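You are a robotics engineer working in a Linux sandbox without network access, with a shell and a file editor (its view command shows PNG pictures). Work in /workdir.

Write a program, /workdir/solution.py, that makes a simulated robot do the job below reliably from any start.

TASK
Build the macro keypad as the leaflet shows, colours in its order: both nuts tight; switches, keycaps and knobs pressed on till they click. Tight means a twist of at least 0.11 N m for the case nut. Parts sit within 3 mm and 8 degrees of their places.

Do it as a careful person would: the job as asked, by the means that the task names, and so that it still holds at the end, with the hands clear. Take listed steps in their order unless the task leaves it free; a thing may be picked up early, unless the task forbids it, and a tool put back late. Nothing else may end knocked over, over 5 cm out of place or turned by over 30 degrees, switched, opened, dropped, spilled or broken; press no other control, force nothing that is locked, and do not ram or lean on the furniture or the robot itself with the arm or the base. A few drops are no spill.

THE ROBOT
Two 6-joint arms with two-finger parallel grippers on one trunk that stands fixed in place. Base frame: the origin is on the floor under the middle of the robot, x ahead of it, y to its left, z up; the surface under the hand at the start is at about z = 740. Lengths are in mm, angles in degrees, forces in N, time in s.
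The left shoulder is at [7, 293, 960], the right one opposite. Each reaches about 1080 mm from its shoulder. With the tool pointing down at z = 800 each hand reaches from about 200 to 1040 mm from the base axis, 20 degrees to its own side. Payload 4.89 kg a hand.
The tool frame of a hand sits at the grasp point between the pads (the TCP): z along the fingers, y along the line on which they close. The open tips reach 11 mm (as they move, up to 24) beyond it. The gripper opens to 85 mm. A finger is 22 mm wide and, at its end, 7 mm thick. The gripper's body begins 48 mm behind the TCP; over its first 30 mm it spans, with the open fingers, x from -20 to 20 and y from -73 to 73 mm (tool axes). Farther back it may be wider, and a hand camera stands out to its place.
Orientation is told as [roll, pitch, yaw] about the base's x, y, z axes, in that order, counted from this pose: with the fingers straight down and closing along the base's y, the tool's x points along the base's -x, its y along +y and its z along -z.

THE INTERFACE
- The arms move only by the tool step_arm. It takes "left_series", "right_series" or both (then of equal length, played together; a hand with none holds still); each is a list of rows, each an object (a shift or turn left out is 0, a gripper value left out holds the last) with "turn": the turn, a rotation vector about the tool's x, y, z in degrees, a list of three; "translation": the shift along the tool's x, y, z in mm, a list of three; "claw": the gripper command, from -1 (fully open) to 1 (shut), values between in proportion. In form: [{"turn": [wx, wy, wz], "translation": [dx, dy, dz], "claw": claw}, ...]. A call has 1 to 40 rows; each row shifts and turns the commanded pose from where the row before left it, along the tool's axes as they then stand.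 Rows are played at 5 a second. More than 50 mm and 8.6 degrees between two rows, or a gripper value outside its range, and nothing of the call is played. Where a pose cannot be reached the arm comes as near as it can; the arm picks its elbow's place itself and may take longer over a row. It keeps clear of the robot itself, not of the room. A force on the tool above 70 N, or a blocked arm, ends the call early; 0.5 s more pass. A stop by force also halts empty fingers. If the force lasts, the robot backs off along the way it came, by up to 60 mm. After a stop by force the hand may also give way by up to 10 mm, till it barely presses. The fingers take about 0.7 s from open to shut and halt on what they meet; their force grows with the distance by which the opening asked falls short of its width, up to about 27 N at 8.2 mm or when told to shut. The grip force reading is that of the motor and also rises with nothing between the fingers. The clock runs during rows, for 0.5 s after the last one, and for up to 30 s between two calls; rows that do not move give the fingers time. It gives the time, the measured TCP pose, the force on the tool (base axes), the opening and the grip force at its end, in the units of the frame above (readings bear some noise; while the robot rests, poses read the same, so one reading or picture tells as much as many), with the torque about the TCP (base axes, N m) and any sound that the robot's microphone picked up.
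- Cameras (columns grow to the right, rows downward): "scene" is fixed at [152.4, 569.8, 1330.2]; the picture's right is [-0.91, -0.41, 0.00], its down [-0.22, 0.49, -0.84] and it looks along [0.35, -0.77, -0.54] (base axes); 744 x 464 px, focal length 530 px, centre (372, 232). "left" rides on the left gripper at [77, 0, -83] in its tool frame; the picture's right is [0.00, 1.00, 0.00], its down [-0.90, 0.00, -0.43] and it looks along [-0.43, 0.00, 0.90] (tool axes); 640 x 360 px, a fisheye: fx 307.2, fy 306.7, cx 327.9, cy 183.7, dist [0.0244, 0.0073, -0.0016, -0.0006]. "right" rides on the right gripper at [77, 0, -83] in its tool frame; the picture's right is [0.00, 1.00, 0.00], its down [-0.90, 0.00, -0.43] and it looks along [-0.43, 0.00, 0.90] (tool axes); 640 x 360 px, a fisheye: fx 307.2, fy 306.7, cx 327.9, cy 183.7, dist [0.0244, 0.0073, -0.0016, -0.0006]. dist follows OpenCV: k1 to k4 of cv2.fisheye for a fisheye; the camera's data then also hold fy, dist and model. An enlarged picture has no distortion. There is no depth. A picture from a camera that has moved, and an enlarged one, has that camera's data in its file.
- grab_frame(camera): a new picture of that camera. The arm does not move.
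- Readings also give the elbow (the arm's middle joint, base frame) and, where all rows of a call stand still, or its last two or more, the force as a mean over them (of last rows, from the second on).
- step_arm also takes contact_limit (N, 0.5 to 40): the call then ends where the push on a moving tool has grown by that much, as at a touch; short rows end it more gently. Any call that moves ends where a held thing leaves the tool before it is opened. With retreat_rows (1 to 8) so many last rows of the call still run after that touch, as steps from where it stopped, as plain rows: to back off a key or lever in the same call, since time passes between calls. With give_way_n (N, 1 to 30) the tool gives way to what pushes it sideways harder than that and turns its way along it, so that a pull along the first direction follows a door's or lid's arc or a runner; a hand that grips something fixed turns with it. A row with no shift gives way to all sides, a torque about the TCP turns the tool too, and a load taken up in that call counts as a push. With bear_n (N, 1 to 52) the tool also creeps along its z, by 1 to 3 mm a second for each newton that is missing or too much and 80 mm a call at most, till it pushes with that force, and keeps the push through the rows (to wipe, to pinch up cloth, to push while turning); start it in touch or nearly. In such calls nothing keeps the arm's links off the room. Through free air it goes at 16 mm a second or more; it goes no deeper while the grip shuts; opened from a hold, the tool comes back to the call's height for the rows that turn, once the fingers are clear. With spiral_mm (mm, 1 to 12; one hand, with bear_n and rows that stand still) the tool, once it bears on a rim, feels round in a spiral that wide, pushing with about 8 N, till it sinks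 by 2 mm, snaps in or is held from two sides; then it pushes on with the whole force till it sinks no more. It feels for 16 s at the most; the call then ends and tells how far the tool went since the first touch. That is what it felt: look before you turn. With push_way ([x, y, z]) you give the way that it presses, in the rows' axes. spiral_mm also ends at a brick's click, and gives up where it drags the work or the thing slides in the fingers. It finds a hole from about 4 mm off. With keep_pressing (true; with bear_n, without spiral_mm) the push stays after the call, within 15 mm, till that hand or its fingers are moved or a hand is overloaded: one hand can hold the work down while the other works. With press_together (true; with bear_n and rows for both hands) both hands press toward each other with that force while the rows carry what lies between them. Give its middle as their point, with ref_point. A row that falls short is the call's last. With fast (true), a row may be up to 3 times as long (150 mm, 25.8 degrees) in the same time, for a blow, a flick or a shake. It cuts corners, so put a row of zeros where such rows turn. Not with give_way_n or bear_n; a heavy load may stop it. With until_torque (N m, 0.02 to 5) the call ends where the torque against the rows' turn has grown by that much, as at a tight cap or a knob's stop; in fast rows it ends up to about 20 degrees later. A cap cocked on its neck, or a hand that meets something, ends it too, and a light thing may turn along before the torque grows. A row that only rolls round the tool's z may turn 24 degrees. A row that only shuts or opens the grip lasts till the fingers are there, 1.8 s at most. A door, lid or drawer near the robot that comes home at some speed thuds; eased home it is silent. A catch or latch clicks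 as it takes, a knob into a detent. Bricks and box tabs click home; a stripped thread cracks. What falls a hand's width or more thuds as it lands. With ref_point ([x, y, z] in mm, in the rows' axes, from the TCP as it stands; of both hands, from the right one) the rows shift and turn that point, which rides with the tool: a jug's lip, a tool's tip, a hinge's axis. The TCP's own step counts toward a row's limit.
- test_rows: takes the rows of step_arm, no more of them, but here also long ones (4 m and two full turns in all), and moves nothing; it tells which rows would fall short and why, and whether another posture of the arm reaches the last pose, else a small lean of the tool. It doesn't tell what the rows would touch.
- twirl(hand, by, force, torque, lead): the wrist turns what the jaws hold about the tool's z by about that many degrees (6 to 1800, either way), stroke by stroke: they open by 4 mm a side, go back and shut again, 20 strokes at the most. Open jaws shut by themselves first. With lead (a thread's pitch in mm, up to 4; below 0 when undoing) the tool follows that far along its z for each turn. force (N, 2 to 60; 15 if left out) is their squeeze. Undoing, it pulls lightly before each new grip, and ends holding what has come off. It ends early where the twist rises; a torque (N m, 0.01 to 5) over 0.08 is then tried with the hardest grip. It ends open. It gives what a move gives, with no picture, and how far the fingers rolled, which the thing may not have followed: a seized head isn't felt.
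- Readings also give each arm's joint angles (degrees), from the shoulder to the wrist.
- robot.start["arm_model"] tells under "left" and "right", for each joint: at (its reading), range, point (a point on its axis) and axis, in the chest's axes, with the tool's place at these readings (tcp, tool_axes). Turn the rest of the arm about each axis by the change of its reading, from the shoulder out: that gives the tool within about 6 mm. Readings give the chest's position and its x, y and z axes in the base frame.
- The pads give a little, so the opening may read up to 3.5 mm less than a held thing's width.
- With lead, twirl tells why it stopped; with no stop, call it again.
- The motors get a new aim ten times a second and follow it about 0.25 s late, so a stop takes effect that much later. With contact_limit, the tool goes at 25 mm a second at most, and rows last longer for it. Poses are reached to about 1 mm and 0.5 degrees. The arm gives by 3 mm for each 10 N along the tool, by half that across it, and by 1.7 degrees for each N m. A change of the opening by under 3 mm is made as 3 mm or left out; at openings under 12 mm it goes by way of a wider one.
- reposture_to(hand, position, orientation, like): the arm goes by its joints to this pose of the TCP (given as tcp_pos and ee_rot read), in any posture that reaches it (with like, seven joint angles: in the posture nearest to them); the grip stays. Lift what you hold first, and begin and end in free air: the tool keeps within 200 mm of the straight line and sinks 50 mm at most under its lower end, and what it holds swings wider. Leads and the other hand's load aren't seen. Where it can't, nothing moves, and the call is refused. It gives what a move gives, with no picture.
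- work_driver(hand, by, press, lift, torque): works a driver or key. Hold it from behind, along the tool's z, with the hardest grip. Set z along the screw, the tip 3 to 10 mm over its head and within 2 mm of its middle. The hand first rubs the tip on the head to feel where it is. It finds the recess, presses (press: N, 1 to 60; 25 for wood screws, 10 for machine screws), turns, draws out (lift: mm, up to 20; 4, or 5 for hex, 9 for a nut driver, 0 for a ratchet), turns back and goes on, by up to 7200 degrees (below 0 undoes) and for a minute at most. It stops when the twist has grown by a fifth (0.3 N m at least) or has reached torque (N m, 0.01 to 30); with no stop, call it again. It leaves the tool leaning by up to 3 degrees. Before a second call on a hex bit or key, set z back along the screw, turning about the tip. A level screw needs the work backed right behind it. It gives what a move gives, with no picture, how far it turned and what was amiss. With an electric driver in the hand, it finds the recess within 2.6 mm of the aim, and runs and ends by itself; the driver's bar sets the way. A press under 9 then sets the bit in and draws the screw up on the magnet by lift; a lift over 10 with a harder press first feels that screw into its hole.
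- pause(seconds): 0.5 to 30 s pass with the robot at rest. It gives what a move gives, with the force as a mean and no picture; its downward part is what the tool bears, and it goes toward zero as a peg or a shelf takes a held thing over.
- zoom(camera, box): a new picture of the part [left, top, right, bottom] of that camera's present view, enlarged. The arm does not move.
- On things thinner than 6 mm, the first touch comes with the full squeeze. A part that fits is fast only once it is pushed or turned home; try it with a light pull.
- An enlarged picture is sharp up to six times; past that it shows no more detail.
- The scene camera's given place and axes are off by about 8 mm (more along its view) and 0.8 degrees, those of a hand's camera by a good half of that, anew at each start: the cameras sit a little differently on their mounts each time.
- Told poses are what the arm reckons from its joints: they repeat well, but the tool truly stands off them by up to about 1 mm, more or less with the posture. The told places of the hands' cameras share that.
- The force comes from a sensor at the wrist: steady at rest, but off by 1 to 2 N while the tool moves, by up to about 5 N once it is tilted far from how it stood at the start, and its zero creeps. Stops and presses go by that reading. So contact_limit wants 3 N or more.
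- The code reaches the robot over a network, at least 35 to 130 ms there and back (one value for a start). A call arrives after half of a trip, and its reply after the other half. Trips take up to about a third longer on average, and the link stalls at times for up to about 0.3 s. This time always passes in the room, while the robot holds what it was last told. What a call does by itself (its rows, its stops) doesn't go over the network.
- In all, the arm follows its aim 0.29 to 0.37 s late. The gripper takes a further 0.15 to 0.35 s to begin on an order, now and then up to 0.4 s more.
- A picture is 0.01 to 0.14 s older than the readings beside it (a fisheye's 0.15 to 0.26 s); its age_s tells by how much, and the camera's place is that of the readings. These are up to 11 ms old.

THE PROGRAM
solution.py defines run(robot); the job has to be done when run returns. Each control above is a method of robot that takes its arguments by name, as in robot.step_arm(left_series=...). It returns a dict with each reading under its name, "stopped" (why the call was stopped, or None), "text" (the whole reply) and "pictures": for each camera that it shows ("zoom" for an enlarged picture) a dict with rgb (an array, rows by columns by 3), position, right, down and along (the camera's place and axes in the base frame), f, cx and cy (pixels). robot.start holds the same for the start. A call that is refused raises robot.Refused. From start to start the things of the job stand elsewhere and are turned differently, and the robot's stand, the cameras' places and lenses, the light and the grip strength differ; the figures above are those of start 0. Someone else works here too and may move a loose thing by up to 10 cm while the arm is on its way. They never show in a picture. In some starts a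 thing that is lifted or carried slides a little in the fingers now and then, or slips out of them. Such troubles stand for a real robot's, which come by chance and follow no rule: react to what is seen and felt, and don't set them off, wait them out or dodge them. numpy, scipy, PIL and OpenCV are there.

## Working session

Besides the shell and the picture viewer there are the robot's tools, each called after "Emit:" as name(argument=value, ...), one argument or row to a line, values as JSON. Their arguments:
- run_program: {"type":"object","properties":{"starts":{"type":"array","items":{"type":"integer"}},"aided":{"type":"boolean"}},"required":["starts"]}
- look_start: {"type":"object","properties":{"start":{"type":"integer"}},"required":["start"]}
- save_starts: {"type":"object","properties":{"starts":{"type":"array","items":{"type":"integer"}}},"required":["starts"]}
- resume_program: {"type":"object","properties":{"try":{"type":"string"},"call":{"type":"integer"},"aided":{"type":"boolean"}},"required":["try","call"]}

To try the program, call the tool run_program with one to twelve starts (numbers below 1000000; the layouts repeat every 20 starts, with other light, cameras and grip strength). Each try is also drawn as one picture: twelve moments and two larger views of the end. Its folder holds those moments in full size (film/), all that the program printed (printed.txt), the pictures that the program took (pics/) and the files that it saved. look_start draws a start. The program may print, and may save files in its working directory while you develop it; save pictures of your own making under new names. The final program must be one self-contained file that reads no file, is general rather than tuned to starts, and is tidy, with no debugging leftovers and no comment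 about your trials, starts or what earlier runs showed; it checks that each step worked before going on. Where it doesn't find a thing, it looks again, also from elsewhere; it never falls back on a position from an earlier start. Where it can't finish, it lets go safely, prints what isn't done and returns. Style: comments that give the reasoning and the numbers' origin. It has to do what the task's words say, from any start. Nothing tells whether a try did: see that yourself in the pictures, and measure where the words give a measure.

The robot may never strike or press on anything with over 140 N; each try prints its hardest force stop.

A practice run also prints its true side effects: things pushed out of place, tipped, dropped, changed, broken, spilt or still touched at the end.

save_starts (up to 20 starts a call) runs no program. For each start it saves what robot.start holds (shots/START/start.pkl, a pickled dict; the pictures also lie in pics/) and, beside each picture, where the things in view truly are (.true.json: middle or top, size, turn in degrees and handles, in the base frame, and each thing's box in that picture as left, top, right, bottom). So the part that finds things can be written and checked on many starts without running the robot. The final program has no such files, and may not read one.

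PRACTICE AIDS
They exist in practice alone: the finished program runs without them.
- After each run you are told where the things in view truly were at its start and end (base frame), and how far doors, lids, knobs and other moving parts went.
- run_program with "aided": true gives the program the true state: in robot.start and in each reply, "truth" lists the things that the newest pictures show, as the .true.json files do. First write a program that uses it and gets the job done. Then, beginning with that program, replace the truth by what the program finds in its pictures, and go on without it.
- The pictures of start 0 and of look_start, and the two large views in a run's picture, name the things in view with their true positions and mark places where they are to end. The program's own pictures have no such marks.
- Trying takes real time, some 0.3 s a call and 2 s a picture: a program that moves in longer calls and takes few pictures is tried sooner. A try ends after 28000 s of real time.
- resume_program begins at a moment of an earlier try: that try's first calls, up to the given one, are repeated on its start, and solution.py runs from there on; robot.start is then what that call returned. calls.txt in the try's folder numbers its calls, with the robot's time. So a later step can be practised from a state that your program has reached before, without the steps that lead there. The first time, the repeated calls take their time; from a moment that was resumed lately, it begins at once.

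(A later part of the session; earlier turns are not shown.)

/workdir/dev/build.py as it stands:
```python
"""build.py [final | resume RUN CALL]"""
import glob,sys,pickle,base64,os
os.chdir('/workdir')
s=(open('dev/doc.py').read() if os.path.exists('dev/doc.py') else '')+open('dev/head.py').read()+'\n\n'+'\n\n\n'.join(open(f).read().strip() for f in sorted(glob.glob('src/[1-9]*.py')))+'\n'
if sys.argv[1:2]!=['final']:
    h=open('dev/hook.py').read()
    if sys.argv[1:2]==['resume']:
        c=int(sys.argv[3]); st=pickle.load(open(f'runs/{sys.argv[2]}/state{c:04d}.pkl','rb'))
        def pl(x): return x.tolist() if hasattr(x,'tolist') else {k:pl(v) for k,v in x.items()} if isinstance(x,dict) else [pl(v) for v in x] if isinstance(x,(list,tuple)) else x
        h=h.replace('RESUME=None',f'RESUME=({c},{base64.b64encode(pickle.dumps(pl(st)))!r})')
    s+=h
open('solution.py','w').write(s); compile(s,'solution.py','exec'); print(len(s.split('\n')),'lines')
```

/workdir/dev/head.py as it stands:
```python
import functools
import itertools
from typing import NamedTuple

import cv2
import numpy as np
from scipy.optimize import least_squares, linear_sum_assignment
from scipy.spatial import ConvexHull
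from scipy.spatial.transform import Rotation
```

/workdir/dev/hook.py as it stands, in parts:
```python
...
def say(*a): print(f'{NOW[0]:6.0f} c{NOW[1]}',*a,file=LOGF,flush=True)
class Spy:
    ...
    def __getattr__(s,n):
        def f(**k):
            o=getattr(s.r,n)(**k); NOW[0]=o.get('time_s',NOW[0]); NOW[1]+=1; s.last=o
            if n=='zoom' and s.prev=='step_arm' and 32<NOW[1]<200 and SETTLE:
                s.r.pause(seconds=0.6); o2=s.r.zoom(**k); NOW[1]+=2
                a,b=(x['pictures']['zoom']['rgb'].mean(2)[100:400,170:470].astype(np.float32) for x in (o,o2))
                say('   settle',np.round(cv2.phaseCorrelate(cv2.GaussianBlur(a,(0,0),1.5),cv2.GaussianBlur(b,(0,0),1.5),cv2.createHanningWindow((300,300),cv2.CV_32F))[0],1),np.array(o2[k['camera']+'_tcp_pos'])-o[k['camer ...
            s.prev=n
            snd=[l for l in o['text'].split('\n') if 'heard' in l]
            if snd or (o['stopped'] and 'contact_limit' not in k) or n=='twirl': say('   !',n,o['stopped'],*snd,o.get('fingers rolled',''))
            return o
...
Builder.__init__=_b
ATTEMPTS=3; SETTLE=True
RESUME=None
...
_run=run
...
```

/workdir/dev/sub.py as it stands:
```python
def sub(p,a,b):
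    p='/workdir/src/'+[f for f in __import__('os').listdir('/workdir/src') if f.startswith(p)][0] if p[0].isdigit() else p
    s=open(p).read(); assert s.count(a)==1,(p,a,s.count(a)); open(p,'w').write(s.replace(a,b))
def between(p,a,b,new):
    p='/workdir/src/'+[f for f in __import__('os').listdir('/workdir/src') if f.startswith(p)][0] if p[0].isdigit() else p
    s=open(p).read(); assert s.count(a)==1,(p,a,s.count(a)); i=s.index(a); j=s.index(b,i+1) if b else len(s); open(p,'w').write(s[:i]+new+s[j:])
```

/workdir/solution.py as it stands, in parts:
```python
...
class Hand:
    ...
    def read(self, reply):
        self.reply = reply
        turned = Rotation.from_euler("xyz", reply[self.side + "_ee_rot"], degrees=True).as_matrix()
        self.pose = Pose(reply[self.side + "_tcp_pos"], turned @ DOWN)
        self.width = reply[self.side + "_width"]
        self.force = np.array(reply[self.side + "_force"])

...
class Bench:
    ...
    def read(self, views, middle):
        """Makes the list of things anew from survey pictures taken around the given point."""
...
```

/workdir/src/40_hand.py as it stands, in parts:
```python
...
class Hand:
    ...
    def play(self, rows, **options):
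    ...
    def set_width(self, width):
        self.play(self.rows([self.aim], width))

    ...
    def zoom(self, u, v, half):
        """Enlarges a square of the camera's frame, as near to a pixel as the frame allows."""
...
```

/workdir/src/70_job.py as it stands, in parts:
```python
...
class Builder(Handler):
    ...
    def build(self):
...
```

Emit:
run_program(
  starts=[4,9,13],
)

```text
start 4: the program crashed; ended at 62 s after 37 calls; force stops 0; side effects: none; picture: runs/022_start4/film.png
truly, at the start (base frame, mm): brass weight middle [655.0, 229.0, 753.0], turned 68.0 degrees; battery pack middle [782.0, 349.0, 753.0], turned 61.0 degrees; circuit board middle [753.0, 71.0, 766.0], turned -82.0 degrees; switch plate middle [779.0, 53.0, 752.0], turned -90.0 degrees; case nut middle [691.0, -8.0, 756.0], turned 24.0 degrees; case nut middle [770.0, -303.0, 749.0], turned -4.0 degrees; keypad switch middle [616.0, 285.0, 757.0], turned -122.0 degrees; keypad switch middle [496.0, 199.0, 748.0], turned -4.0 degrees; keypad switch middle [384.0, 154.0, 749.0], turned -134.0 degrees; keypad switch middle [470.0, 217.0, 749.0], turned -142.0 degrees; keypad switch middle [524.0, 221.0, 757.0], turned 18.0 degrees; keypad switch middle [581.0, 331.0, 757.0], turned 165.0 degrees; red blank keycap middle [441.0, -221.0, 746.0], turned -23.0 degrees; orange blank keycap middle [614.0, -101.0, 754.0], turned 176.0 degrees; yellow blank keycap middle [602.0, -203.0, 754.0], turned 148.0 degrees; green blank keycap middle [510.0, -148.0, 750.0], turned 11.0 degrees
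truly, at the end (base frame, mm): brass weight middle [655.0, 229.0, 753.0], turned 68.0 degrees; battery pack middle [782.0, 349.0, 753.0], turned 61.0 degrees; circuit board middle [753.0, 71.0, 766.0], turned -82.0 degrees; switch plate middle [779.0, 53.0, 752.0], turned -90.0 degrees; case nut middle [691.0, -8.0, 756.0], turned 24.0 degrees; case nut middle [770.0, -303.0, 749.0], turned -4.0 degrees; keypad switch middle [616.0, 285.0, 757.0], turned -122.0 degrees; keypad switch middle [496.0, 199.0, 748.0], turned -4.0 degrees; keypad switch middle [384.0, 154.0, 749.0], turned -134.0 degrees; keypad switch middle [470.0, 217.0, 749.0], turned -142.0 degrees; keypad switch middle [524.0, 221.0, 757.0], turned 18.0 degrees; keypad switch middle [581.0, 331.0, 757.0], turned 165.0 degrees; red blank keycap middle [441.0, -221.0, 746.0], turned -23.0 degrees; orange blank keycap middle [614.0, -101.0, 754.0], turned 176.0 degrees; yellow blank keycap middle [602.0, -203.0, 754.0], turned 148.0 degrees; green blank keycap middle [510.0, -148.0, 750.0], turned 11.0 degrees
built 0 sim 60.1
Traceback (most recent call last):
  File "solution.py", line 1775, in run
    try: _run(Spy(robot))
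         ~~~~^^^^^^^^^^^^
  File "solution.py", line 1667, in run
    builder.build()
    ~~~~~~~~~~~~~^^
  File "solution.py", line 1517, in build
    self.steps = steps(self.read_leaflet())
                       ~~~~~~~~~~~~~~~~~^^
  File "solution.py", line 1700, in g
    r=f(s,*a,**k)
  File "solution.py", line 1218, in read_leaflet
    colours = leaflet_colours(self.bench.leaflet, hand.look(picture, 240))
                                                  ~~~~~~~~~^^^^^^^^^^^^^^
  File "solution.py", line 929, in look
    return self.zoom(*uv, min(179, round(307 * np.arctan(size / 2 / np.linalg.norm(ray)))))
           ~~~~~~~~~^^^^^^^^^^^^^^^^^^^^^^^^^^^^^^^^^^^^^^^^^^^^^^^^^^^^^^^^^^^^^^^^^^^^^^^
  File "solution.py", line 1700, in g
    r=f(s,*a,**k)
  File "solution.py", line 916, in zoom
    picture = self.robot.zoom(camera=self.side, box=[u - half, v - half, u + half, v + half])["pictures"]["zoom"]
              ~~~~~~~~~~~~~~~^^^^^^^^^^^^^^^^^^^^^^^^^^^^^^^^^^^^^^^^^^^^^^^^^^^^^^^^^^^^^^^^
  File "solution.py", line 1690, in f
    say('   settle',np.round(cv2.phaseCorrelate(cv2.GaussianBlur(a,(0,0),1.5),cv2.GaussianBlur(b,(0,0),1.5),cv2.createHanningWindow((300,300),cv2.CV_32F))[0],1),np.array(o2[k['camera']+'_tcp_pos'])-o[k['camera']+'_tcp_pos'],round(o['pictures']['zoom']['f'])); o=o2
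                                                                                                                                                                          ~~^^^^^^^^^^^^^^^^^^^^^^^^
KeyError: 'right_tcp_pos'

start 9: the program crashed; ended at 58 s after 37 calls; force stops 0; side effects: none; picture: runs/022_start9/film.png
truly, at the start (base frame, mm): brass weight middle [735.0, -119.0, 753.0], turned 113.0 degrees; battery pack middle [846.0, 101.0, 753.0], turned 71.0 degrees; circuit board middle [793.0, 15.0, 769.0], turned 77.0 degrees; switch plate middle [829.0, -147.0, 752.0], turned -90.0 degrees; case nut middle [753.0, -318.0, 756.0], turned 4.0 degrees; case nut middle [821.0, -447.0, 756.0], turned -46.0 degrees; keypad switch middle [480.0, -32.0, 749.0], turned -9.0 degrees; keypad switch middle [615.0, 180.0, 757.0], turned 2.0 degrees; keypad switch middle [576.0, 174.0, 757.0], turned -128.0 degrees; keypad switch middle [554.0, 62.0, 749.0], turned 175.0 degrees; keypad switch middle [685.0, 176.0, 757.0], turned -41.0 degrees; keypad switch middle [577.0, -58.0, 757.0], turned -73.0 degrees; red blank keycap middle [648.0, -392.0, 754.0], turned -22.0 degrees; orange blank keycap middle [559.0, -206.0, 750.0], turned 92.0 degrees; yellow blank keycap middle [572.0, -445.0, 754.0], turned 143.0 degrees; green blank keycap middle [540.0, -357.0, 746.0], turned 176.0 degrees
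truly, at the end (base frame, mm): brass weight middle [735.0, -119.0, 753.0], turned 113.0 degrees; battery pack middle [846.0, 101.0, 753.0], turned 71.0 degrees; circuit board middle [793.0, 15.0, 769.0], turned 77.0 degrees; switch plate middle [829.0, -147.0, 752.0], turned -90.0 degrees; case nut middle [753.0, -318.0, 756.0], turned 4.0 degrees; case nut middle [821.0, -447.0, 756.0], turned -46.0 degrees; keypad switch middle [480.0, -32.0, 749.0], turned -9.0 degrees; keypad switch middle [615.0, 180.0, 757.0], turned 2.0 degrees; keypad switch middle [576.0, 174.0, 757.0], turned -128.0 degrees; keypad switch middle [554.0, 62.0, 749.0], turned 175.0 degrees; keypad switch middle [685.0, 176.0, 757.0], turned -41.0 degrees; keypad switch middle [577.0, -58.0, 757.0], turned -73.0 degrees; red blank keycap middle [648.0, -392.0, 754.0], turned -22.0 degrees; orange blank keycap middle [559.0, -206.0, 750.0], turned 92.0 degrees; yellow blank keycap middle [572.0, -445.0, 754.0], turned 143.0 degrees; green blank keycap middle [540.0, -357.0, 746.0], turned 176.0 degrees
built 0 sim 56.9
Traceback (most recent call last):
  File "solution.py", line 1775, in run
    try: _run(Spy(robot))
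         ~~~~^^^^^^^^^^^^
  File "solution.py", line 1667, in run
    builder.build()
    ~~~~~~~~~~~~~^^
  File "solution.py", line 1517, in build
    self.steps = steps(self.read_leaflet())
                       ~~~~~~~~~~~~~~~~~^^
  File "solution.py", line 1700, in g
    r=f(s,*a,**k)
  File "solution.py", line 1218, in read_leaflet
    colours = leaflet_colours(self.bench.leaflet, hand.look(picture, 240))
                                                  ~~~~~~~~~^^^^^^^^^^^^^^
  File "solution.py", line 929, in look
    return self.zoom(*uv, min(179, round(307 * np.arctan(size / 2 / np.linalg.norm(ray)))))
           ~~~~~~~~~^^^^^^^^^^^^^^^^^^^^^^^^^^^^^^^^^^^^^^^^^^^^^^^^^^^^^^^^^^^^^^^^^^^^^^^
  File "solution.py", line 1700, in g
    r=f(s,*a,**k)
  File "solution.py", line 916, in zoom
    picture = self.robot.zoom(camera=self.side, box=[u - half, v - half, u + half, v + half])["pictures"]["zoom"]
              ~~~~~~~~~~~~~~~^^^^^^^^^^^^^^^^^^^^^^^^^^^^^^^^^^^^^^^^^^^^^^^^^^^^^^^^^^^^^^^^
  File "solution.py", line 1690, in f
    say('   settle',np.round(cv2.phaseCorrelate(cv2.GaussianBlur(a,(0,0),1.5),cv2.GaussianBlur(b,(0,0),1.5),cv2.createHanningWindow((300,300),cv2.CV_32F))[0],1),np.array(o2[k['camera']+'_tcp_pos'])-o[k['camera']+'_tcp_pos'],round(o['pictures']['zoom']['f'])); o=o2
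                                                                                                                                                                          ~~^^^^^^^^^^^^^^^^^^^^^^^^
KeyError: 'right_tcp_pos'

start 13: the program crashed; ended at 55 s after 37 calls; force stops 0; side effects: none; picture: runs/022_start13/film.png
truly, at the start (base frame, mm): brass weight middle [667.0, 151.0, 753.0], turned -114.0 degrees; battery pack middle [713.0, 339.0, 751.0], turned -177.0 degrees; circuit board middle [672.0, -3.0, 768.0], turned -74.0 degrees; switch plate middle [729.0, 3.0, 752.0], turned -90.0 degrees; case nut middle [751.0, -153.0, 756.0], turned -131.0 degrees; case nut middle [678.0, -366.0, 748.0], turned -44.0 degrees; keypad switch middle [453.0, 155.0, 749.0], turned -89.0 degrees; keypad switch middle [580.0, 327.0, 757.0], turned -13.0 degrees; keypad switch middle [446.0, 197.0, 748.0], turned 148.0 degrees; keypad switch middle [488.0, 297.0, 757.0], turned 76.0 degrees; keypad switch middle [504.0, 184.0, 757.0], turned 32.0 degrees; keypad switch middle [337.0, 188.0, 749.0], turned 108.0 degrees; red blank keycap middle [395.0, -187.0, 746.0], turned -9.0 degrees; orange blank keycap middle [405.0, -237.0, 746.0], turned -18.0 degrees; yellow blank keycap middle [578.0, -287.0, 754.0], turned -82.0 degrees; green blank keycap middle [483.0, -295.0, 754.0], turned -65.0 degrees
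truly, at the end (base frame, mm): brass weight middle [667.0, 151.0, 753.0], turned -114.0 degrees; battery pack middle [713.0, 339.0, 751.0], turned -177.0 degrees; circuit board middle [672.0, -3.0, 768.0], turned -74.0 degrees; switch plate middle [729.0, 3.0, 752.0], turned -90.0 degrees; case nut middle [751.0, -153.0, 756.0], turned -131.0 degrees; case nut middle [678.0, -366.0, 748.0], turned -44.0 degrees; keypad switch middle [453.0, 155.0, 749.0], turned -89.0 degrees; keypad switch middle [580.0, 327.0, 757.0], turned -13.0 degrees; keypad switch middle [446.0, 197.0, 748.0], turned 148.0 degrees; keypad switch middle [488.0, 297.0, 757.0], turned 76.0 degrees; keypad switch middle [504.0, 184.0, 757.0], turned 32.0 degrees; keypad switch middle [337.0, 188.0, 749.0], turned 108.0 degrees; red blank keycap middle [395.0, -187.0, 746.0], turned -9.0 degrees; orange blank keycap middle [405.0, -237.0, 746.0], turned -18.0 degrees; yellow blank keycap middle [578.0, -287.0, 754.0], turned -82.0 degrees; green blank keycap middle [483.0, -295.0, 754.0], turned -65.0 degrees
built 0 sim 53.8
Traceback (most recent call last):
  File "solution.py", line 1775, in run
    try: _run(Spy(robot))
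         ~~~~^^^^^^^^^^^^
  File "solution.py", line 1667, in run
    builder.build()
    ~~~~~~~~~~~~~^^
  File "solution.py", line 1517, in build
    self.steps = steps(self.read_leaflet())
                       ~~~~~~~~~~~~~~~~~^^
  File "solution.py", line 1700, in g
    r=f(s,*a,**k)
  File "solution.py", line 1218, in read_leaflet
    colours = leaflet_colours(self.bench.leaflet, hand.look(picture, 240))
                                                  ~~~~~~~~~^^^^^^^^^^^^^^
  File "solution.py", line 929, in look
    return self.zoom(*uv, min(179, round(307 * np.arctan(size / 2 / np.linalg.norm(ray)))))
           ~~~~~~~~~^^^^^^^^^^^^^^^^^^^^^^^^^^^^^^^^^^^^^^^^^^^^^^^^^^^^^^^^^^^^^^^^^^^^^^^
  File "solution.py", line 1700, in g
    r=f(s,*a,**k)
  File "solution.py", line 916, in zoom
    picture = self.robot.zoom(camera=self.side, box=[u - half, v - half, u + half, v + half])["pictures"]["zoom"]
              ~~~~~~~~~~~~~~~^^^^^^^^^^^^^^^^^^^^^^^^^^^^^^^^^^^^^^^^^^^^^^^^^^^^^^^^^^^^^^^^
  File "solution.py", line 1690, in f
    say('   settle',np.round(cv2.phaseCorrelate(cv2.GaussianBlur(a,(0,0),1.5),cv2.GaussianBlur(b,(0,0),1.5),cv2.createHanningWindow((300,300),cv2.CV_32F))[0],1),np.array(o2[k['camera']+'_tcp_pos'])-o[k['camera']+'_tcp_pos'],round(o['pictures']['zoom']['f'])); o=o2
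                                                                                                                                                                          ~~^^^^^^^^^^^^^^^^^^^^^^^^
KeyError: 'right_tcp_pos'
```

```bash
cd /workdir; python - <<'E'
exec(open('/workdir/dev/sub.py').read())
sub('/workdir/dev/hook.py',"s.r.pause(seconds=0.6); o2","pp=s.r.pause(seconds=0.6); o2")
sub('/workdir/dev/hook.py',"np.array(o2[k['camera']+'_tcp_pos'])-o[k['camera']+'_tcp_pos']","np.array(pp[k['camera']+'_tcp_pos'])-s.moved[k['camera']+'_tcp_pos']")
sub('/workdir/dev/hook.py',"            s.prev=n\n","            s.prev=n\n            if n=='step_arm': s.moved=o\n")
sub('/workdir/dev/hook.py',"    try: _run(Spy(robot))\n","    try: _run(Spy(robot))\n    except Exception: say(traceback.format_exc()); print('CRASH',traceback.format_exc()[-200:])\n")
E
python dev/build.py; rm -rf runs/022_*/pics; sed -n '/^class Spy/,/^def wrap_/p' solution.py | cut -c1-200
```

```text
1779 lines
class Spy:
    def __init__(s,r): s.r=r; s.start=r.start; s.Refused=r.Refused; s.prev=None
    def __getattr__(s,n):
        def f(**k):
            o=getattr(s.r,n)(**k); NOW[0]=o.get('time_s',NOW[0]); NOW[1]+=1; s.last=o
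            if n=='zoom' and s.prev=='step_arm' and 32<NOW[1]<200 and SETTLE:
                pp=s.r.pause(seconds=0.6); o2=s.r.zoom(**k); NOW[1]+=2
                a,b=(x['pictures']['zoom']['rgb'].mean(2)[100:400,170:470].astype(np.float32) for x in (o,o2))
                say('   settle',np.round(cv2.phaseCorrelate(cv2.GaussianBlur(a,(0,0),1.5),cv2.GaussianBlur(b,(0,0),1.5),cv2.createHanningWindow((300,300),cv2.CV_32F))[0],1),np.array(pp[k['camera']+'_t
            s.prev=n
            if n=='step_arm': s.moved=o
            snd=[l for l in o['text'].split('\n') if 'heard' in l]
            if snd or (o['stopped'] and 'contact_limit' not in k) or n=='twirl': say('   !',n,o['stopped'],*snd,o.get('fingers rolled',''))
            return o
        return f
def wrap_(cls,name,after=None,before=None):
```

Emit:
run_program(
  starts=[4,9,13],
)

```text
start 4: the program ran to its end; ended at 1341 s after 682 calls; force stops 0; side effects: none; picture: runs/023_start4/film.png
truly, at the start (base frame, mm): brass weight middle [655.0, 229.0, 753.0], turned 68.0 degrees; battery pack middle [782.0, 349.0, 753.0], turned 61.0 degrees; circuit board middle [753.0, 71.0, 766.0], turned -82.0 degrees; switch plate middle [779.0, 53.0, 752.0], turned -90.0 degrees; case nut middle [691.0, -8.0, 756.0], turned 24.0 degrees; case nut middle [770.0, -303.0, 749.0], turned -4.0 degrees; keypad switch middle [616.0, 285.0, 757.0], turned -122.0 degrees; keypad switch middle [496.0, 199.0, 748.0], turned -4.0 degrees; keypad switch middle [384.0, 154.0, 749.0], turned -134.0 degrees; keypad switch middle [470.0, 217.0, 749.0], turned -142.0 degrees; keypad switch middle [524.0, 221.0, 757.0], turned 18.0 degrees; keypad switch middle [581.0, 331.0, 757.0], turned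 165.0 degrees; red blank keycap middle [441.0, -221.0, 746.0], turned -23.0 degrees; orange blank keycap middle [614.0, -101.0, 754.0], turned 176.0 degrees; yellow blank keycap middle [602.0, -203.0, 754.0], turned 148.0 degrees; green blank keycap middle [510.0, -148.0, 750.0], turned 11.0 degrees
truly, at the end (base frame, mm): brass weight middle [608.0, 98.0, 758.0], turned 89.0 degrees; battery pack middle [607.0, 9.0, 758.0], turned -91.0 degrees; circuit board middle [607.0, 53.0, 774.0], turned -91.0 degrees; switch plate middle [607.0, 53.0, 769.0], turned -91.0 degrees; case nut middle [617.0, 161.0, 781.0], turned 6.0 degrees; case nut middle [615.0, -55.0, 781.0], turned -130.0 degrees; keypad switch middle [607.0, 57.0, 774.0], turned 179.0 degrees; keypad switch middle [607.0, 38.0, 774.0], turned 89.0 degrees; keypad switch middle [608.0, 133.0, 774.0], turned -91.0 degrees; keypad switch middle [608.0, 76.0, 774.0], turned 179.0 degrees; keypad switch middle [608.0, 95.0, 774.0], turned -1.0 degrees; keypad switch middle [608.0, 114.0, 774.0], turned 89.0 degrees; red blank keycap middle [608.0, 133.0, 786.0], turned -1.0 degrees; orange blank keycap middle [608.0, 114.0, 786.0], turned -1.0 degrees; yellow blank keycap middle [608.0, 95.0, 786.0], turned 89.0 degrees; green blank keycap middle [608.0, 76.0, 786.0], turned -91.0 degrees
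weight, attempt 1: the fingers closed to 0 mm at the weight
plate, attempt 1: there is no room to take the plate
knob, attempt 1: the knob isn't home
knob, attempt 2: the knob doesn't go in
knob, attempt 3: the knob doesn't go in
Stopped because the knob doesn't go in. Not built in: knob, knob.
built 18 sim 1340.5

start 9: the program ran to its end; ended at 1229 s after 611 calls; force stops 0; side effects: none; picture: runs/023_start9/film.png
truly, at the start (base frame, mm): brass weight middle [735.0, -119.0, 753.0], turned 113.0 degrees; battery pack middle [846.0, 101.0, 753.0], turned 71.0 degrees; circuit board middle [793.0, 15.0, 769.0], turned 77.0 degrees; switch plate middle [829.0, -147.0, 752.0], turned -90.0 degrees; case nut middle [753.0, -318.0, 756.0], turned 4.0 degrees; case nut middle [821.0, -447.0, 756.0], turned -46.0 degrees; keypad switch middle [480.0, -32.0, 749.0], turned -9.0 degrees; keypad switch middle [615.0, 180.0, 757.0], turned 2.0 degrees; keypad switch middle [576.0, 174.0, 757.0], turned -128.0 degrees; keypad switch middle [554.0, 62.0, 749.0], turned 175.0 degrees; keypad switch middle [685.0, 176.0, 757.0], turned -41.0 degrees; keypad switch middle [577.0, -58.0, 757.0], turned -73.0 degrees; red blank keycap middle [648.0, -392.0, 754.0], turned -22.0 degrees; orange blank keycap middle [559.0, -206.0, 750.0], turned 92.0 degrees; yellow blank keycap middle [572.0, -445.0, 754.0], turned 143.0 degrees; green blank keycap middle [540.0, -357.0, 746.0], turned 176.0 degrees
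truly, at the end (base frame, mm): brass weight middle [658.0, -101.0, 758.0], turned 90.0 degrees; battery pack middle [658.0, -191.0, 758.0], turned -91.0 degrees; circuit board middle [658.0, -145.0, 774.0], turned -90.0 degrees; switch plate middle [658.0, -145.0, 769.0], turned -90.0 degrees; case nut middle [666.0, -38.0, 781.0], turned -46.0 degrees; case nut middle [666.0, -254.0, 781.0], turned -61.0 degrees; keypad switch middle [658.0, -103.0, 774.0], turned -90.0 degrees; keypad switch middle [658.0, -160.0, 774.0], turned 0.0 degrees; keypad switch middle [658.0, -122.0, 774.0], turned 179.0 degrees; keypad switch middle [658.0, -84.0, 774.0], turned 0.0 degrees; keypad switch middle [658.0, -141.0, 774.0], turned -90.0 degrees; keypad switch middle [659.0, -65.0, 774.0], turned 0.0 degrees; red blank keycap middle [659.0, -65.0, 786.0], turned 90.0 degrees; orange blank keycap middle [658.0, -84.0, 786.0], turned 0.0 degrees; yellow blank keycap middle [658.0, -103.0, 786.0], turned 90.0 degrees; green blank keycap middle [658.0, -122.0, 786.0], turned 180.0 degrees
knob, attempt 1: the knob isn't home
knob, attempt 2: the knob has slid in the fingers
knob, attempt 3: the knob doesn't go in
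Stopped because the knob doesn't go in. Not built in: knob, knob.
built 18 sim 1228.9

start 13: the program ran to its end; ended at 233 s after 157 calls; force stops 0; side effects: none; picture: runs/023_start13/film.png
truly, at the start (base frame, mm): brass weight middle [667.0, 151.0, 753.0], turned -114.0 degrees; battery pack middle [713.0, 339.0, 751.0], turned -177.0 degrees; circuit board middle [672.0, -3.0, 768.0], turned -74.0 degrees; switch plate middle [729.0, 3.0, 752.0], turned -90.0 degrees; case nut middle [751.0, -153.0, 756.0], turned -131.0 degrees; case nut middle [678.0, -366.0, 748.0], turned -44.0 degrees; keypad switch middle [453.0, 155.0, 749.0], turned -89.0 degrees; keypad switch middle [580.0, 327.0, 757.0], turned -13.0 degrees; keypad switch middle [446.0, 197.0, 748.0], turned 148.0 degrees; keypad switch middle [488.0, 297.0, 757.0], turned 76.0 degrees; keypad switch middle [504.0, 184.0, 757.0], turned 32.0 degrees; keypad switch middle [337.0, 188.0, 749.0], turned 108.0 degrees; red blank keycap middle [395.0, -187.0, 746.0], turned -9.0 degrees; orange blank keycap middle [405.0, -237.0, 746.0], turned -18.0 degrees; yellow blank keycap middle [578.0, -287.0, 754.0], turned -82.0 degrees; green blank keycap middle [483.0, -295.0, 754.0], turned -65.0 degrees
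truly, at the end (base frame, mm): brass weight middle [636.0, 180.0, 753.0], turned 178.0 degrees; battery pack middle [713.0, 339.0, 751.0], turned -177.0 degrees; circuit board middle [672.0, -3.0, 768.0], turned -74.0 degrees; switch plate middle [729.0, 3.0, 752.0], turned -90.0 degrees; case nut middle [751.0, -153.0, 756.0], turned -131.0 degrees; case nut middle [678.0, -366.0, 748.0], turned -44.0 degrees; keypad switch middle [453.0, 155.0, 749.0], turned -89.0 degrees; keypad switch middle [580.0, 327.0, 757.0], turned -13.0 degrees; keypad switch middle [446.0, 197.0, 748.0], turned 148.0 degrees; keypad switch middle [488.0, 297.0, 757.0], turned 76.0 degrees; keypad switch middle [504.0, 184.0, 757.0], turned 32.0 degrees; keypad switch middle [337.0, 188.0, 749.0], turned 108.0 degrees; red blank keycap middle [395.0, -187.0, 746.0], turned -9.0 degrees; orange blank keycap middle [405.0, -237.0, 746.0], turned -18.0 degrees; yellow blank keycap middle [578.0, -287.0, 754.0], turned -82.0 degrees; green blank keycap middle [483.0, -295.0, 754.0], turned -65.0 degrees
weight, attempt 1: the weight left the fingers
weight, attempt 2: the fingers closed to 0 mm at the weight
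weight, attempt 3: the fingers closed to 0 mm at the weight
Stopped because the fingers closed to 0 mm at the weight. Not built in: weight, battery, board, plate, nut, nut, switch, switch, switch, switch, switch, switch, red cap, orange cap, yellow cap, green cap, blue cap, white cap, knob, knob.
the left arm was stopped: stopped in row 3 (left hand): the held thing left the tool; the commanded pose is now the measured one
built 0 sim 232.9
```

```bash
cd /workdir; cut -c1-140 runs/023_start13/log.txt | grep -v settle | sed -n 3,40p; echo; grep -h settle runs/023_start*/log.txt | awk '{$1="";$2="";$3=""; print}' | cut -c1-60 | sed -n 1,24p | paste - - 
```

```text
    24 c32 survey [557.    2.9 748.2] y-0.4 t0.0 {'boa': 1, 'pla': 1, 'bat': 1, 'wei': 1, 'kno': 2, 'nut': 2, 'red': 1, 'ora': 1, 'blu': 1, 
    55 c37 leaflet ['red', 'orange', 'yellow', 'green', 'blue', 'white']
    55 c37 TAKE weight
    62 c45    fit weight [666.9 150.4 748.2] y156.0 t0.0 q0.66 d [ 0.8  -0.29 -0.  ]
    62 c45   pick weight right [666.9 150.4 772.4] y66.0 t0.0 w 30.0 gap 4 risk 3.2
    73 c47    feel left 0.2 F [-0.7 -0.8  0.6] off [-0.12 -0.37] 
    76 c49    picked w 30.0
    76 c49   set down weight [599.  183.1 751.8] y90.0 t8.0 tool [595.5 183.1 776. ] y0.0 t8.0
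    82 c52    feel left 0.2 F [-0.3 -0.4  0.3] off [-0.14 -0.14] 
    90 c62    fit weight [599.2 182.8 748.2] y89.6 t0.0 q0.67 d [ 1.03 -0.44 -0.  ]
    90 c62   pick weight right [599.2 182.8 773.7] y89.6 t0.0 w 56 gap 4 risk 4.2
    96 c64    feel left -0.2 F [-0.4  0.3  0.1] off [-0.13  0.15] 
    99 c66    ! step_arm stopped in row 4 (right hand): the held thing left the tool; the commanded pose is now the measured one 
    99 c66 TROUBLE the weight left the fingers
   122 c98 survey [557.    3.2 748.2] y-0.1 t0.0 {'boa': 1, 'pla': 1, 'bat': 1, 'wei': 1, 'kno': 2, 'nut': 2, 'red': 1, 'blu': 1, 'ora': 1, 
   122 c98 TAKE weight
   156 c107    fit weight [599.5 181.4 748.2] y89.3 t0.0 q0.70 d [ 0.6  0.3 -0. ]
   156 c107   pick weight left [599.5 181.4 773.7] y-90.7 t0.0 w 56 gap 4 risk 3.4
   161 c109    feel left 0.1 F [-0.4  0.   0.4] off [ 0.69 -0.24] 
   164 c110    ! step_arm stopped in row 1 (left hand): the held thing left the tool; the commanded pose is now the measured one 
   164 c110 TROUBLE the fingers closed to 0 mm at the weight
   186 c142 survey [556.3   2.7 748.2] y0.7 t0.0 {'boa': 1, 'pla': 1, 'bat': 1, 'wei': 1, 'kno': 2, 'nut': 2, 'blu': 1, 'red': 1, 'yel': 1, 
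   186 c142 TAKE weight
   219 c151    fit weight [617.6 181.  748.2] y89.3 t0.0 q0.71 d [ 0.61  0.46 -0.  ]
   219 c151   pick weight left [617.6 181.  773.7] y-90.7 t0.0 w 56 gap 4 risk 3.4
   224 c153    feel left 0.6 F [0.  0.4 0. ] off [-0.2  -0.39] 
   227 c154 TROUBLE the fingers closed to 0 mm at the weight
   228 c155    ! step_arm stopped in row 3 (left hand): the held thing left the tool; the commanded pose is now the measured one 
   228 c155 TROUBLE the left arm was stopped: stopped in row 3 (left hand): the held thing left the tool; the commanded pose is now the meas
   233 c157 END built 0 real 281

   [ 0.5 -0.3] [ 0.1 -0.2 0.1] 959	   [-0.4 0.1] [-0.1 -0.1 0. ] 956
   [-0.4 -0.4] [0. 0.2 0. ] 1183	   [-0. -0.2] [ 0.2 -0.1 0.1] 956
   [ 0. -0.2] [-0.1 0.2 -0.1] 975	   [ 1.2 -0.5] [ 0. -0.1 0. ] 698
   [-1.9 0.6] [ 0. -0.1 -0.3] 694	   [ 0.1 -1.5] [-0.2 0. 0.2] 697
   [-0.1 -0.1] [-0.2 0.1 -0.1] 693	   [-0.3 -1.5] [ 0. -0.1 0.4] 697
   [-0.3 -0.9] [0.1 0.1 0. ] 694	   [0.2 0.2] [0.1 0.1 0. ] 1010
   [-0. -1.5] [ 0. -0.1 0. ] 1010	   [-0. 0.1] [ 0.2 -0.1 0.1] 694
   [-0.2 -0. ] [ 0.2 -0.1 0. ] 694	   [ 0. -0.6] [-0.2 0. 0. ] 699
   [-0.1 0.2] [-0.4 0. 0.1] 693	   [ 0.1 -0.8] [-0.2 0. 0.3] 699
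   [-1.8 -0.9] [ 0.5 0.9 -0.2] 694	   [0. 0.] [0.1 0. 0.2] 1010
   [-0. -1.6] [ 0. -0.2 0. ] 1024	   [-0.7 0.4] [-0.1 0. 0. ] 944
   [ 0. -0.1] [0. 0.3 0.1] 920	   [ 0.1 -0.2] [ 0.1 -0.1 -0.1] 936
```

```bash
cd /workdir; for s in 4 9; do sed -n '/TAKE knob/,$p' runs/023_start$s/log.txt | cut -c1-125 | head -22; echo; done; cut -c1-125 runs/023_start4/log.txt | grep -v settle | grep -B7 TROUBLE | head -24
```

```text
  1084 c507 TAKE knob
  1088 c511    fit knob [685.7  58.  748.2] y0.2 t0.0 s1.63 d [ 0.45  0.07 -0.  ] 0.5s
  1088 c511   pick knob right [685.7  58.  778.5] y-29.8 t0.0 w 19.6 gap 4 risk 3.1
  1094 c513    feel left 0.3 F [ 0.6 -0.1 -0.7] off [ 0.19 -0.01] 
  1097 c515    picked w 19.6
  1101 c517    keypad q0.62 d [0.05 0.31] [607.5  53.2 748.2] y-0.6 t0.0
  1101 c518    check_hold knob q0.83 d [-0.26 -0.05  0.12] rot [-0.09 -1.25 -0.05]
  1105 c520    feel left 1.5 F [-0.3 -0.8  3.5] off [-0.07  0.24] 
  1107 c521    press False sank 8.0 F [-1.3 -0.5 12.2]
  1109 c522    press False sank 0.9 F [-7.  -2.4 32.3]
  1112 c523    ! step_arm None heard: snap 
  1113 c525    keypad q0.66 d [0.03 0.48] [607.7  53.7 748.2] y-0.7 t0.0
  1113 c525    seat_error knob q0.70 d [ 0.29 -0.29 -0.88] rot [ 0.16  0.01 -0.04]
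  1113 c525 TROUBLE the knob isn't home
  1130 c545 survey [608.   53.1 748.2] y-0.7 t0.0 {'kno': 1}
  1130 c545 TAKE knob
  1151 c550    fit knob [ 873.7 -230.4  740.2] y1.0 t0.0 s1.59 d [ 0.56 -0.02  0.  ] 0.5s
  1151 c550   pick knob right [ 873.7 -230.4  770.5] y16.0 t0.0 w 19.6 gap 4 risk 2.9
  1156 c552    feel left 0.6 F [ 1.   0.  -1.1] off [ 0.26 -0.13] 
  1159 c554    picked w 19.2
  1162 c556    keypad q0.57 d [-0.11 -0.41] [607.7  52.7 748.2] y-0.5 t0.0
  1162 c557    check_hold knob q0.88 d [-0.12  0.02  0.07] rot [-0.07 -0.98 -0.03]

  1003 c463 TAKE knob
  1008 c467    fit knob [ 901.9 -427.3  740.2] y6.5 t0.0 s1.59 d [ 0.46  0.64 -0.  ] 0.5s
  1008 c467   pick knob right [ 901.9 -427.3  770.5] y-23.5 t0.0 w 19.6 gap 4 risk 2.9
  1013 c469    feel left -0.7 F [ 0.4 -1.1  0.6] off [0.35 0.22] 
  1016 c471    picked w 20.0
  1020 c473    keypad q0.67 d [ 0.03 -0.11] [ 658.  -145.3  748.2] y-0.5 t0.0
  1020 c474    check_hold knob q0.79 d [-0.18 -0.06  0.11] rot [-0.1  -1.34 -0.03]
  1025 c476    feel left 1.2 F [ 0.2 -0.3  1. ] off [0.39 0.09] stop
  1026 c477    press False sank 7.4 F [-2.8 -1.1 12.4]
  1028 c478    press False sank 0.7 F [-6.2 -0.9 31.1]
  1032 c481    keypad q0.74 d [0.22 0.05] [ 658.1 -145.2  748.2] y-0.4 t0.0
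  1032 c481    seat_error knob q0.78 d [ 0.32 -0.28  0.56] rot [-0.08  0.47  0.24]
  1032 c481 TROUBLE the knob isn't home
  1048 c501 survey [ 658.2 -144.6  748.2] y-0.2 t0.0 {'kno': 1}
  1048 c501 TAKE knob
  1068 c506    fit knob [ 883.4 -346.   747.1] y179.4 t50.7 s1.50 d [-0.52  0.51  3.38] 0.5s
  1068 c506   pick knob right [ 864.7 -347.6  769.3] y9.0 t35.1 w 19.6 gap 4 risk 2.9
  1078 c508    feel left 0.2 F [2.6 0.9 0.5] off [-0.51  0.27] 
  1080 c510    picked w 19.2
  1080 c510   set down knob [ 729.3 -115.1  748. ] y170.0 t0.4 tool [ 734.3 -115.1  776.8] y0.0 t16.0
  1087 c513    feel left 3.1 F [-0.8 -1.4  1.6] off [-0.92  0.3 ] stop
  1093 c519    fit knob [ 729.9 -115.5  748.2] y-3.7 t0.0 s1.48 d [ 0.53 -0.08  0.  ] 0.5s

    14 c14 calibrate right 0.97 [-0.62  1.24 -2.77] [1.1  1.03 0.86]
    26 c32 survey [608.9  53.  748.2] y0.0 t0.0 {'boa': 1, 'bat': 1, 'wei': 1, 'nut': 2, 'red': 1, 'blu': 1, 'yel': 1, 'ora':
    60 c37 leaflet ['red', 'orange', 'yellow', 'green', 'blue', 'white']
    60 c37 TAKE weight
    72 c46    fit weight [654.9 229.  748.2] y157.6 t0.0 q0.74 d [-0.49  0.32 -0.  ]
    72 c46   pick weight left [654.9 229.  773.7] y-22.4 t0.0 w 56 gap 4 risk 3.1
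    78 c48    feel left 0.0 F [ 0.1 -0.2  0.6] off [-0.18  0.32] 
    79 c49 TROUBLE the fingers closed to 0 mm at the weight
--
   210 c146    picked w 5.5
   211 c151    keypad q0.69 d [0.18 0.13] [607.9  53.1 748.2] y-0.1 t0.0
   211 c153    check_hold board q0.68 d [-0.56 -0.18  0.6 ] rot [ 0.27  1.53 -0.06]
   218 c156    feel left -0.0 F [ 0.1 -0.3  0.6] off [-0.12  0.25] 
   221 c162    seat_error board q0.74 d [-0.09  0.1   0.54] rot [-0.15  1.13 -0.01]
   221 c162 TAKE plate
   229 c172    fit plate [815.1  59.1 740.2] y0.1 t0.0 q0.41 d [-0.55  2.96 -0.  ]
   229 c172 TROUBLE there is no room to take the plate
--
  1101 c518    check_hold knob q0.83 d [-0.26 -0.05  0.12] rot [-0.09 -1.25 -0.05]
  1105 c520    feel left 1.5 F [-0.3 -0.8  3.5] off [-0.07  0.24] 
  1107 c521    press False sank 8.0 F [-1.3 -0.5 12.2]
  1109 c522    press False sank 0.9 F [-7.  -2.4 32.3]
  1112 c523    ! step_arm None heard: snap 
  1113 c525    keypad q0.66 d [0.03 0.48] [607.7  53.7 748.2] y-0.7 t0.0
```

```bash
cd /workdir; python - <<'E'
exec(open('/workdir/dev/sub.py').read())
sub('/workdir/dev/build.py',"if sys.argv[1:2]!=['final']:","if sys.argv[1:2]==['exp']: s+=open(sys.argv[2]).read()\nelif sys.argv[1:2]!=['final']:")
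sub('/workdir/dev/hook.py',"SETTLE=True","SETTLE=False")
E
cat > /tmp/x.py <<'E'

np.set_printoptions(suppress=True,precision=1)
def run(robot):
    robot.start.setdefault('chest position',[0,0,960])
    h=Hand(robot,'left'); o=Hand(robot,'right'); T=[]
    def snap(t):
        print(t,'w',h.width,'gf',h.reply['left_grasp_force'],'p',h.pose.p,'F',h.force,h.reply['stopped'])
        T.append(np.uint8(255*(h.zoom(328,255,104).rgb/255)**.6)[:,:,::-1])
    snap('start')
    for w in (58,54,50,0):
        h.set_width(w); snap(w)
    h.play([{}]*8); snap('wait')
    cv2.imwrite('x.png',cv2.resize(np.vstack([np.hstack(T[:3]),np.hstack(T[3:])]),None,fx=.7,fy=.7))
E
python dev/build.py exp /tmp/x.py; sed -n 105,111p runs/023_start13/calls.txt
```

```text
1687 lines
105 155.9 s zoom
106 157.2 s pause
107 157.3 s zoom
108 158.7 s step_arm
109 161.4 s step_arm
110 163.6 s step_arm
111 164.9 s step_arm
```

Emit:
resume_program(
  try="023_start13",
  call=109,
)

```text
start 13: the program ran to its end; ended at 171 s after 11 calls; force stops 0; side effects: mp weight is still touched; picture: runs/024_start13/film.png
truly, at the start (base frame, mm): brass weight middle [667.0, 151.0, 753.0], turned -114.0 degrees; battery pack middle [713.0, 339.0, 751.0], turned -177.0 degrees; circuit board middle [672.0, -3.0, 768.0], turned -74.0 degrees; switch plate middle [729.0, 3.0, 752.0], turned -90.0 degrees; case nut middle [751.0, -153.0, 756.0], turned -131.0 degrees; case nut middle [678.0, -366.0, 748.0], turned -44.0 degrees; keypad switch middle [453.0, 155.0, 749.0], turned -89.0 degrees; keypad switch middle [580.0, 327.0, 757.0], turned -13.0 degrees; keypad switch middle [446.0, 197.0, 748.0], turned 148.0 degrees; keypad switch middle [488.0, 297.0, 757.0],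 turned 76.0 degrees; keypad switch middle [504.0, 184.0, 757.0], turned 32.0 degrees; keypad switch middle [337.0, 188.0, 749.0], turned 108.0 degrees; red blank keycap middle [395.0, -187.0, 746.0], turned -9.0 degrees; orange blank keycap middle [405.0, -237.0, 746.0], turned -18.0 degrees; yellow blank keycap middle [578.0, -287.0, 754.0], turned -82.0 degrees; green blank keycap middle [483.0, -295.0, 754.0], turned -65.0 degrees
truly, at the end (base frame, mm): brass weight middle [601.0, 181.0, 753.0], turned 179.0 degrees; battery pack middle [713.0, 339.0, 751.0], turned -177.0 degrees; circuit board middle [672.0, -3.0, 768.0], turned -74.0 degrees; switch plate middle [729.0, 3.0, 752.0], turned -90.0 degrees; case nut middle [751.0, -153.0, 756.0], turned -131.0 degrees; case nut middle [678.0, -366.0, 748.0], turned -44.0 degrees; keypad switch middle [453.0, 155.0, 749.0], turned -89.0 degrees; keypad switch middle [580.0, 327.0, 757.0], turned -13.0 degrees; keypad switch middle [446.0, 197.0, 748.0], turned 148.0 degrees; keypad switch middle [488.0, 297.0, 757.0], turned 76.0 degrees; keypad switch middle [504.0, 184.0, 757.0], turned 32.0 degrees; keypad switch middle [337.0, 188.0, 749.0], turned 108.0 degrees; red blank keycap middle [395.0, -187.0, 746.0], turned -9.0 degrees; orange blank keycap middle [405.0, -237.0, 746.0], turned -18.0 degrees; yellow blank keycap middle [578.0, -287.0, 754.0], turned -82.0 degrees; green blank keycap middle [483.0, -295.0, 754.0], turned -65.0 degrees
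start w 63.1 gf 0.0 p [599.7 180.8 773.8] F [-0.4  0.   0.4] None
58 w 58.5 gf 0.2 p [599.7 180.9 773.9] F [-0.1  0.   0.5] None
54 w 55.9 gf 4.3 p [600.  181.4 773.4] F [ 0.3  0.1 -0.1] stopped in row 1 (left hand): the held thing left the tool; the commanded pose is now the measured one
50 w 55.9 gf 17.2 p [599.9 181.3 773.4] F [ 0.2  0.3 -0.6] None
0 w 55.9 gf 28.2 p [599.9 181.3 773.4] F [ 0.4 -0.2 -0.3] None
wait w 55.9 gf 28.0 p [599.9 181.3 773.4] F [ 0.1 -0.5 -0.4] None
```

```bash
cd /workdir; cp runs/024_start13/x.png /tmp/m.png
```

```text
(no output)
```

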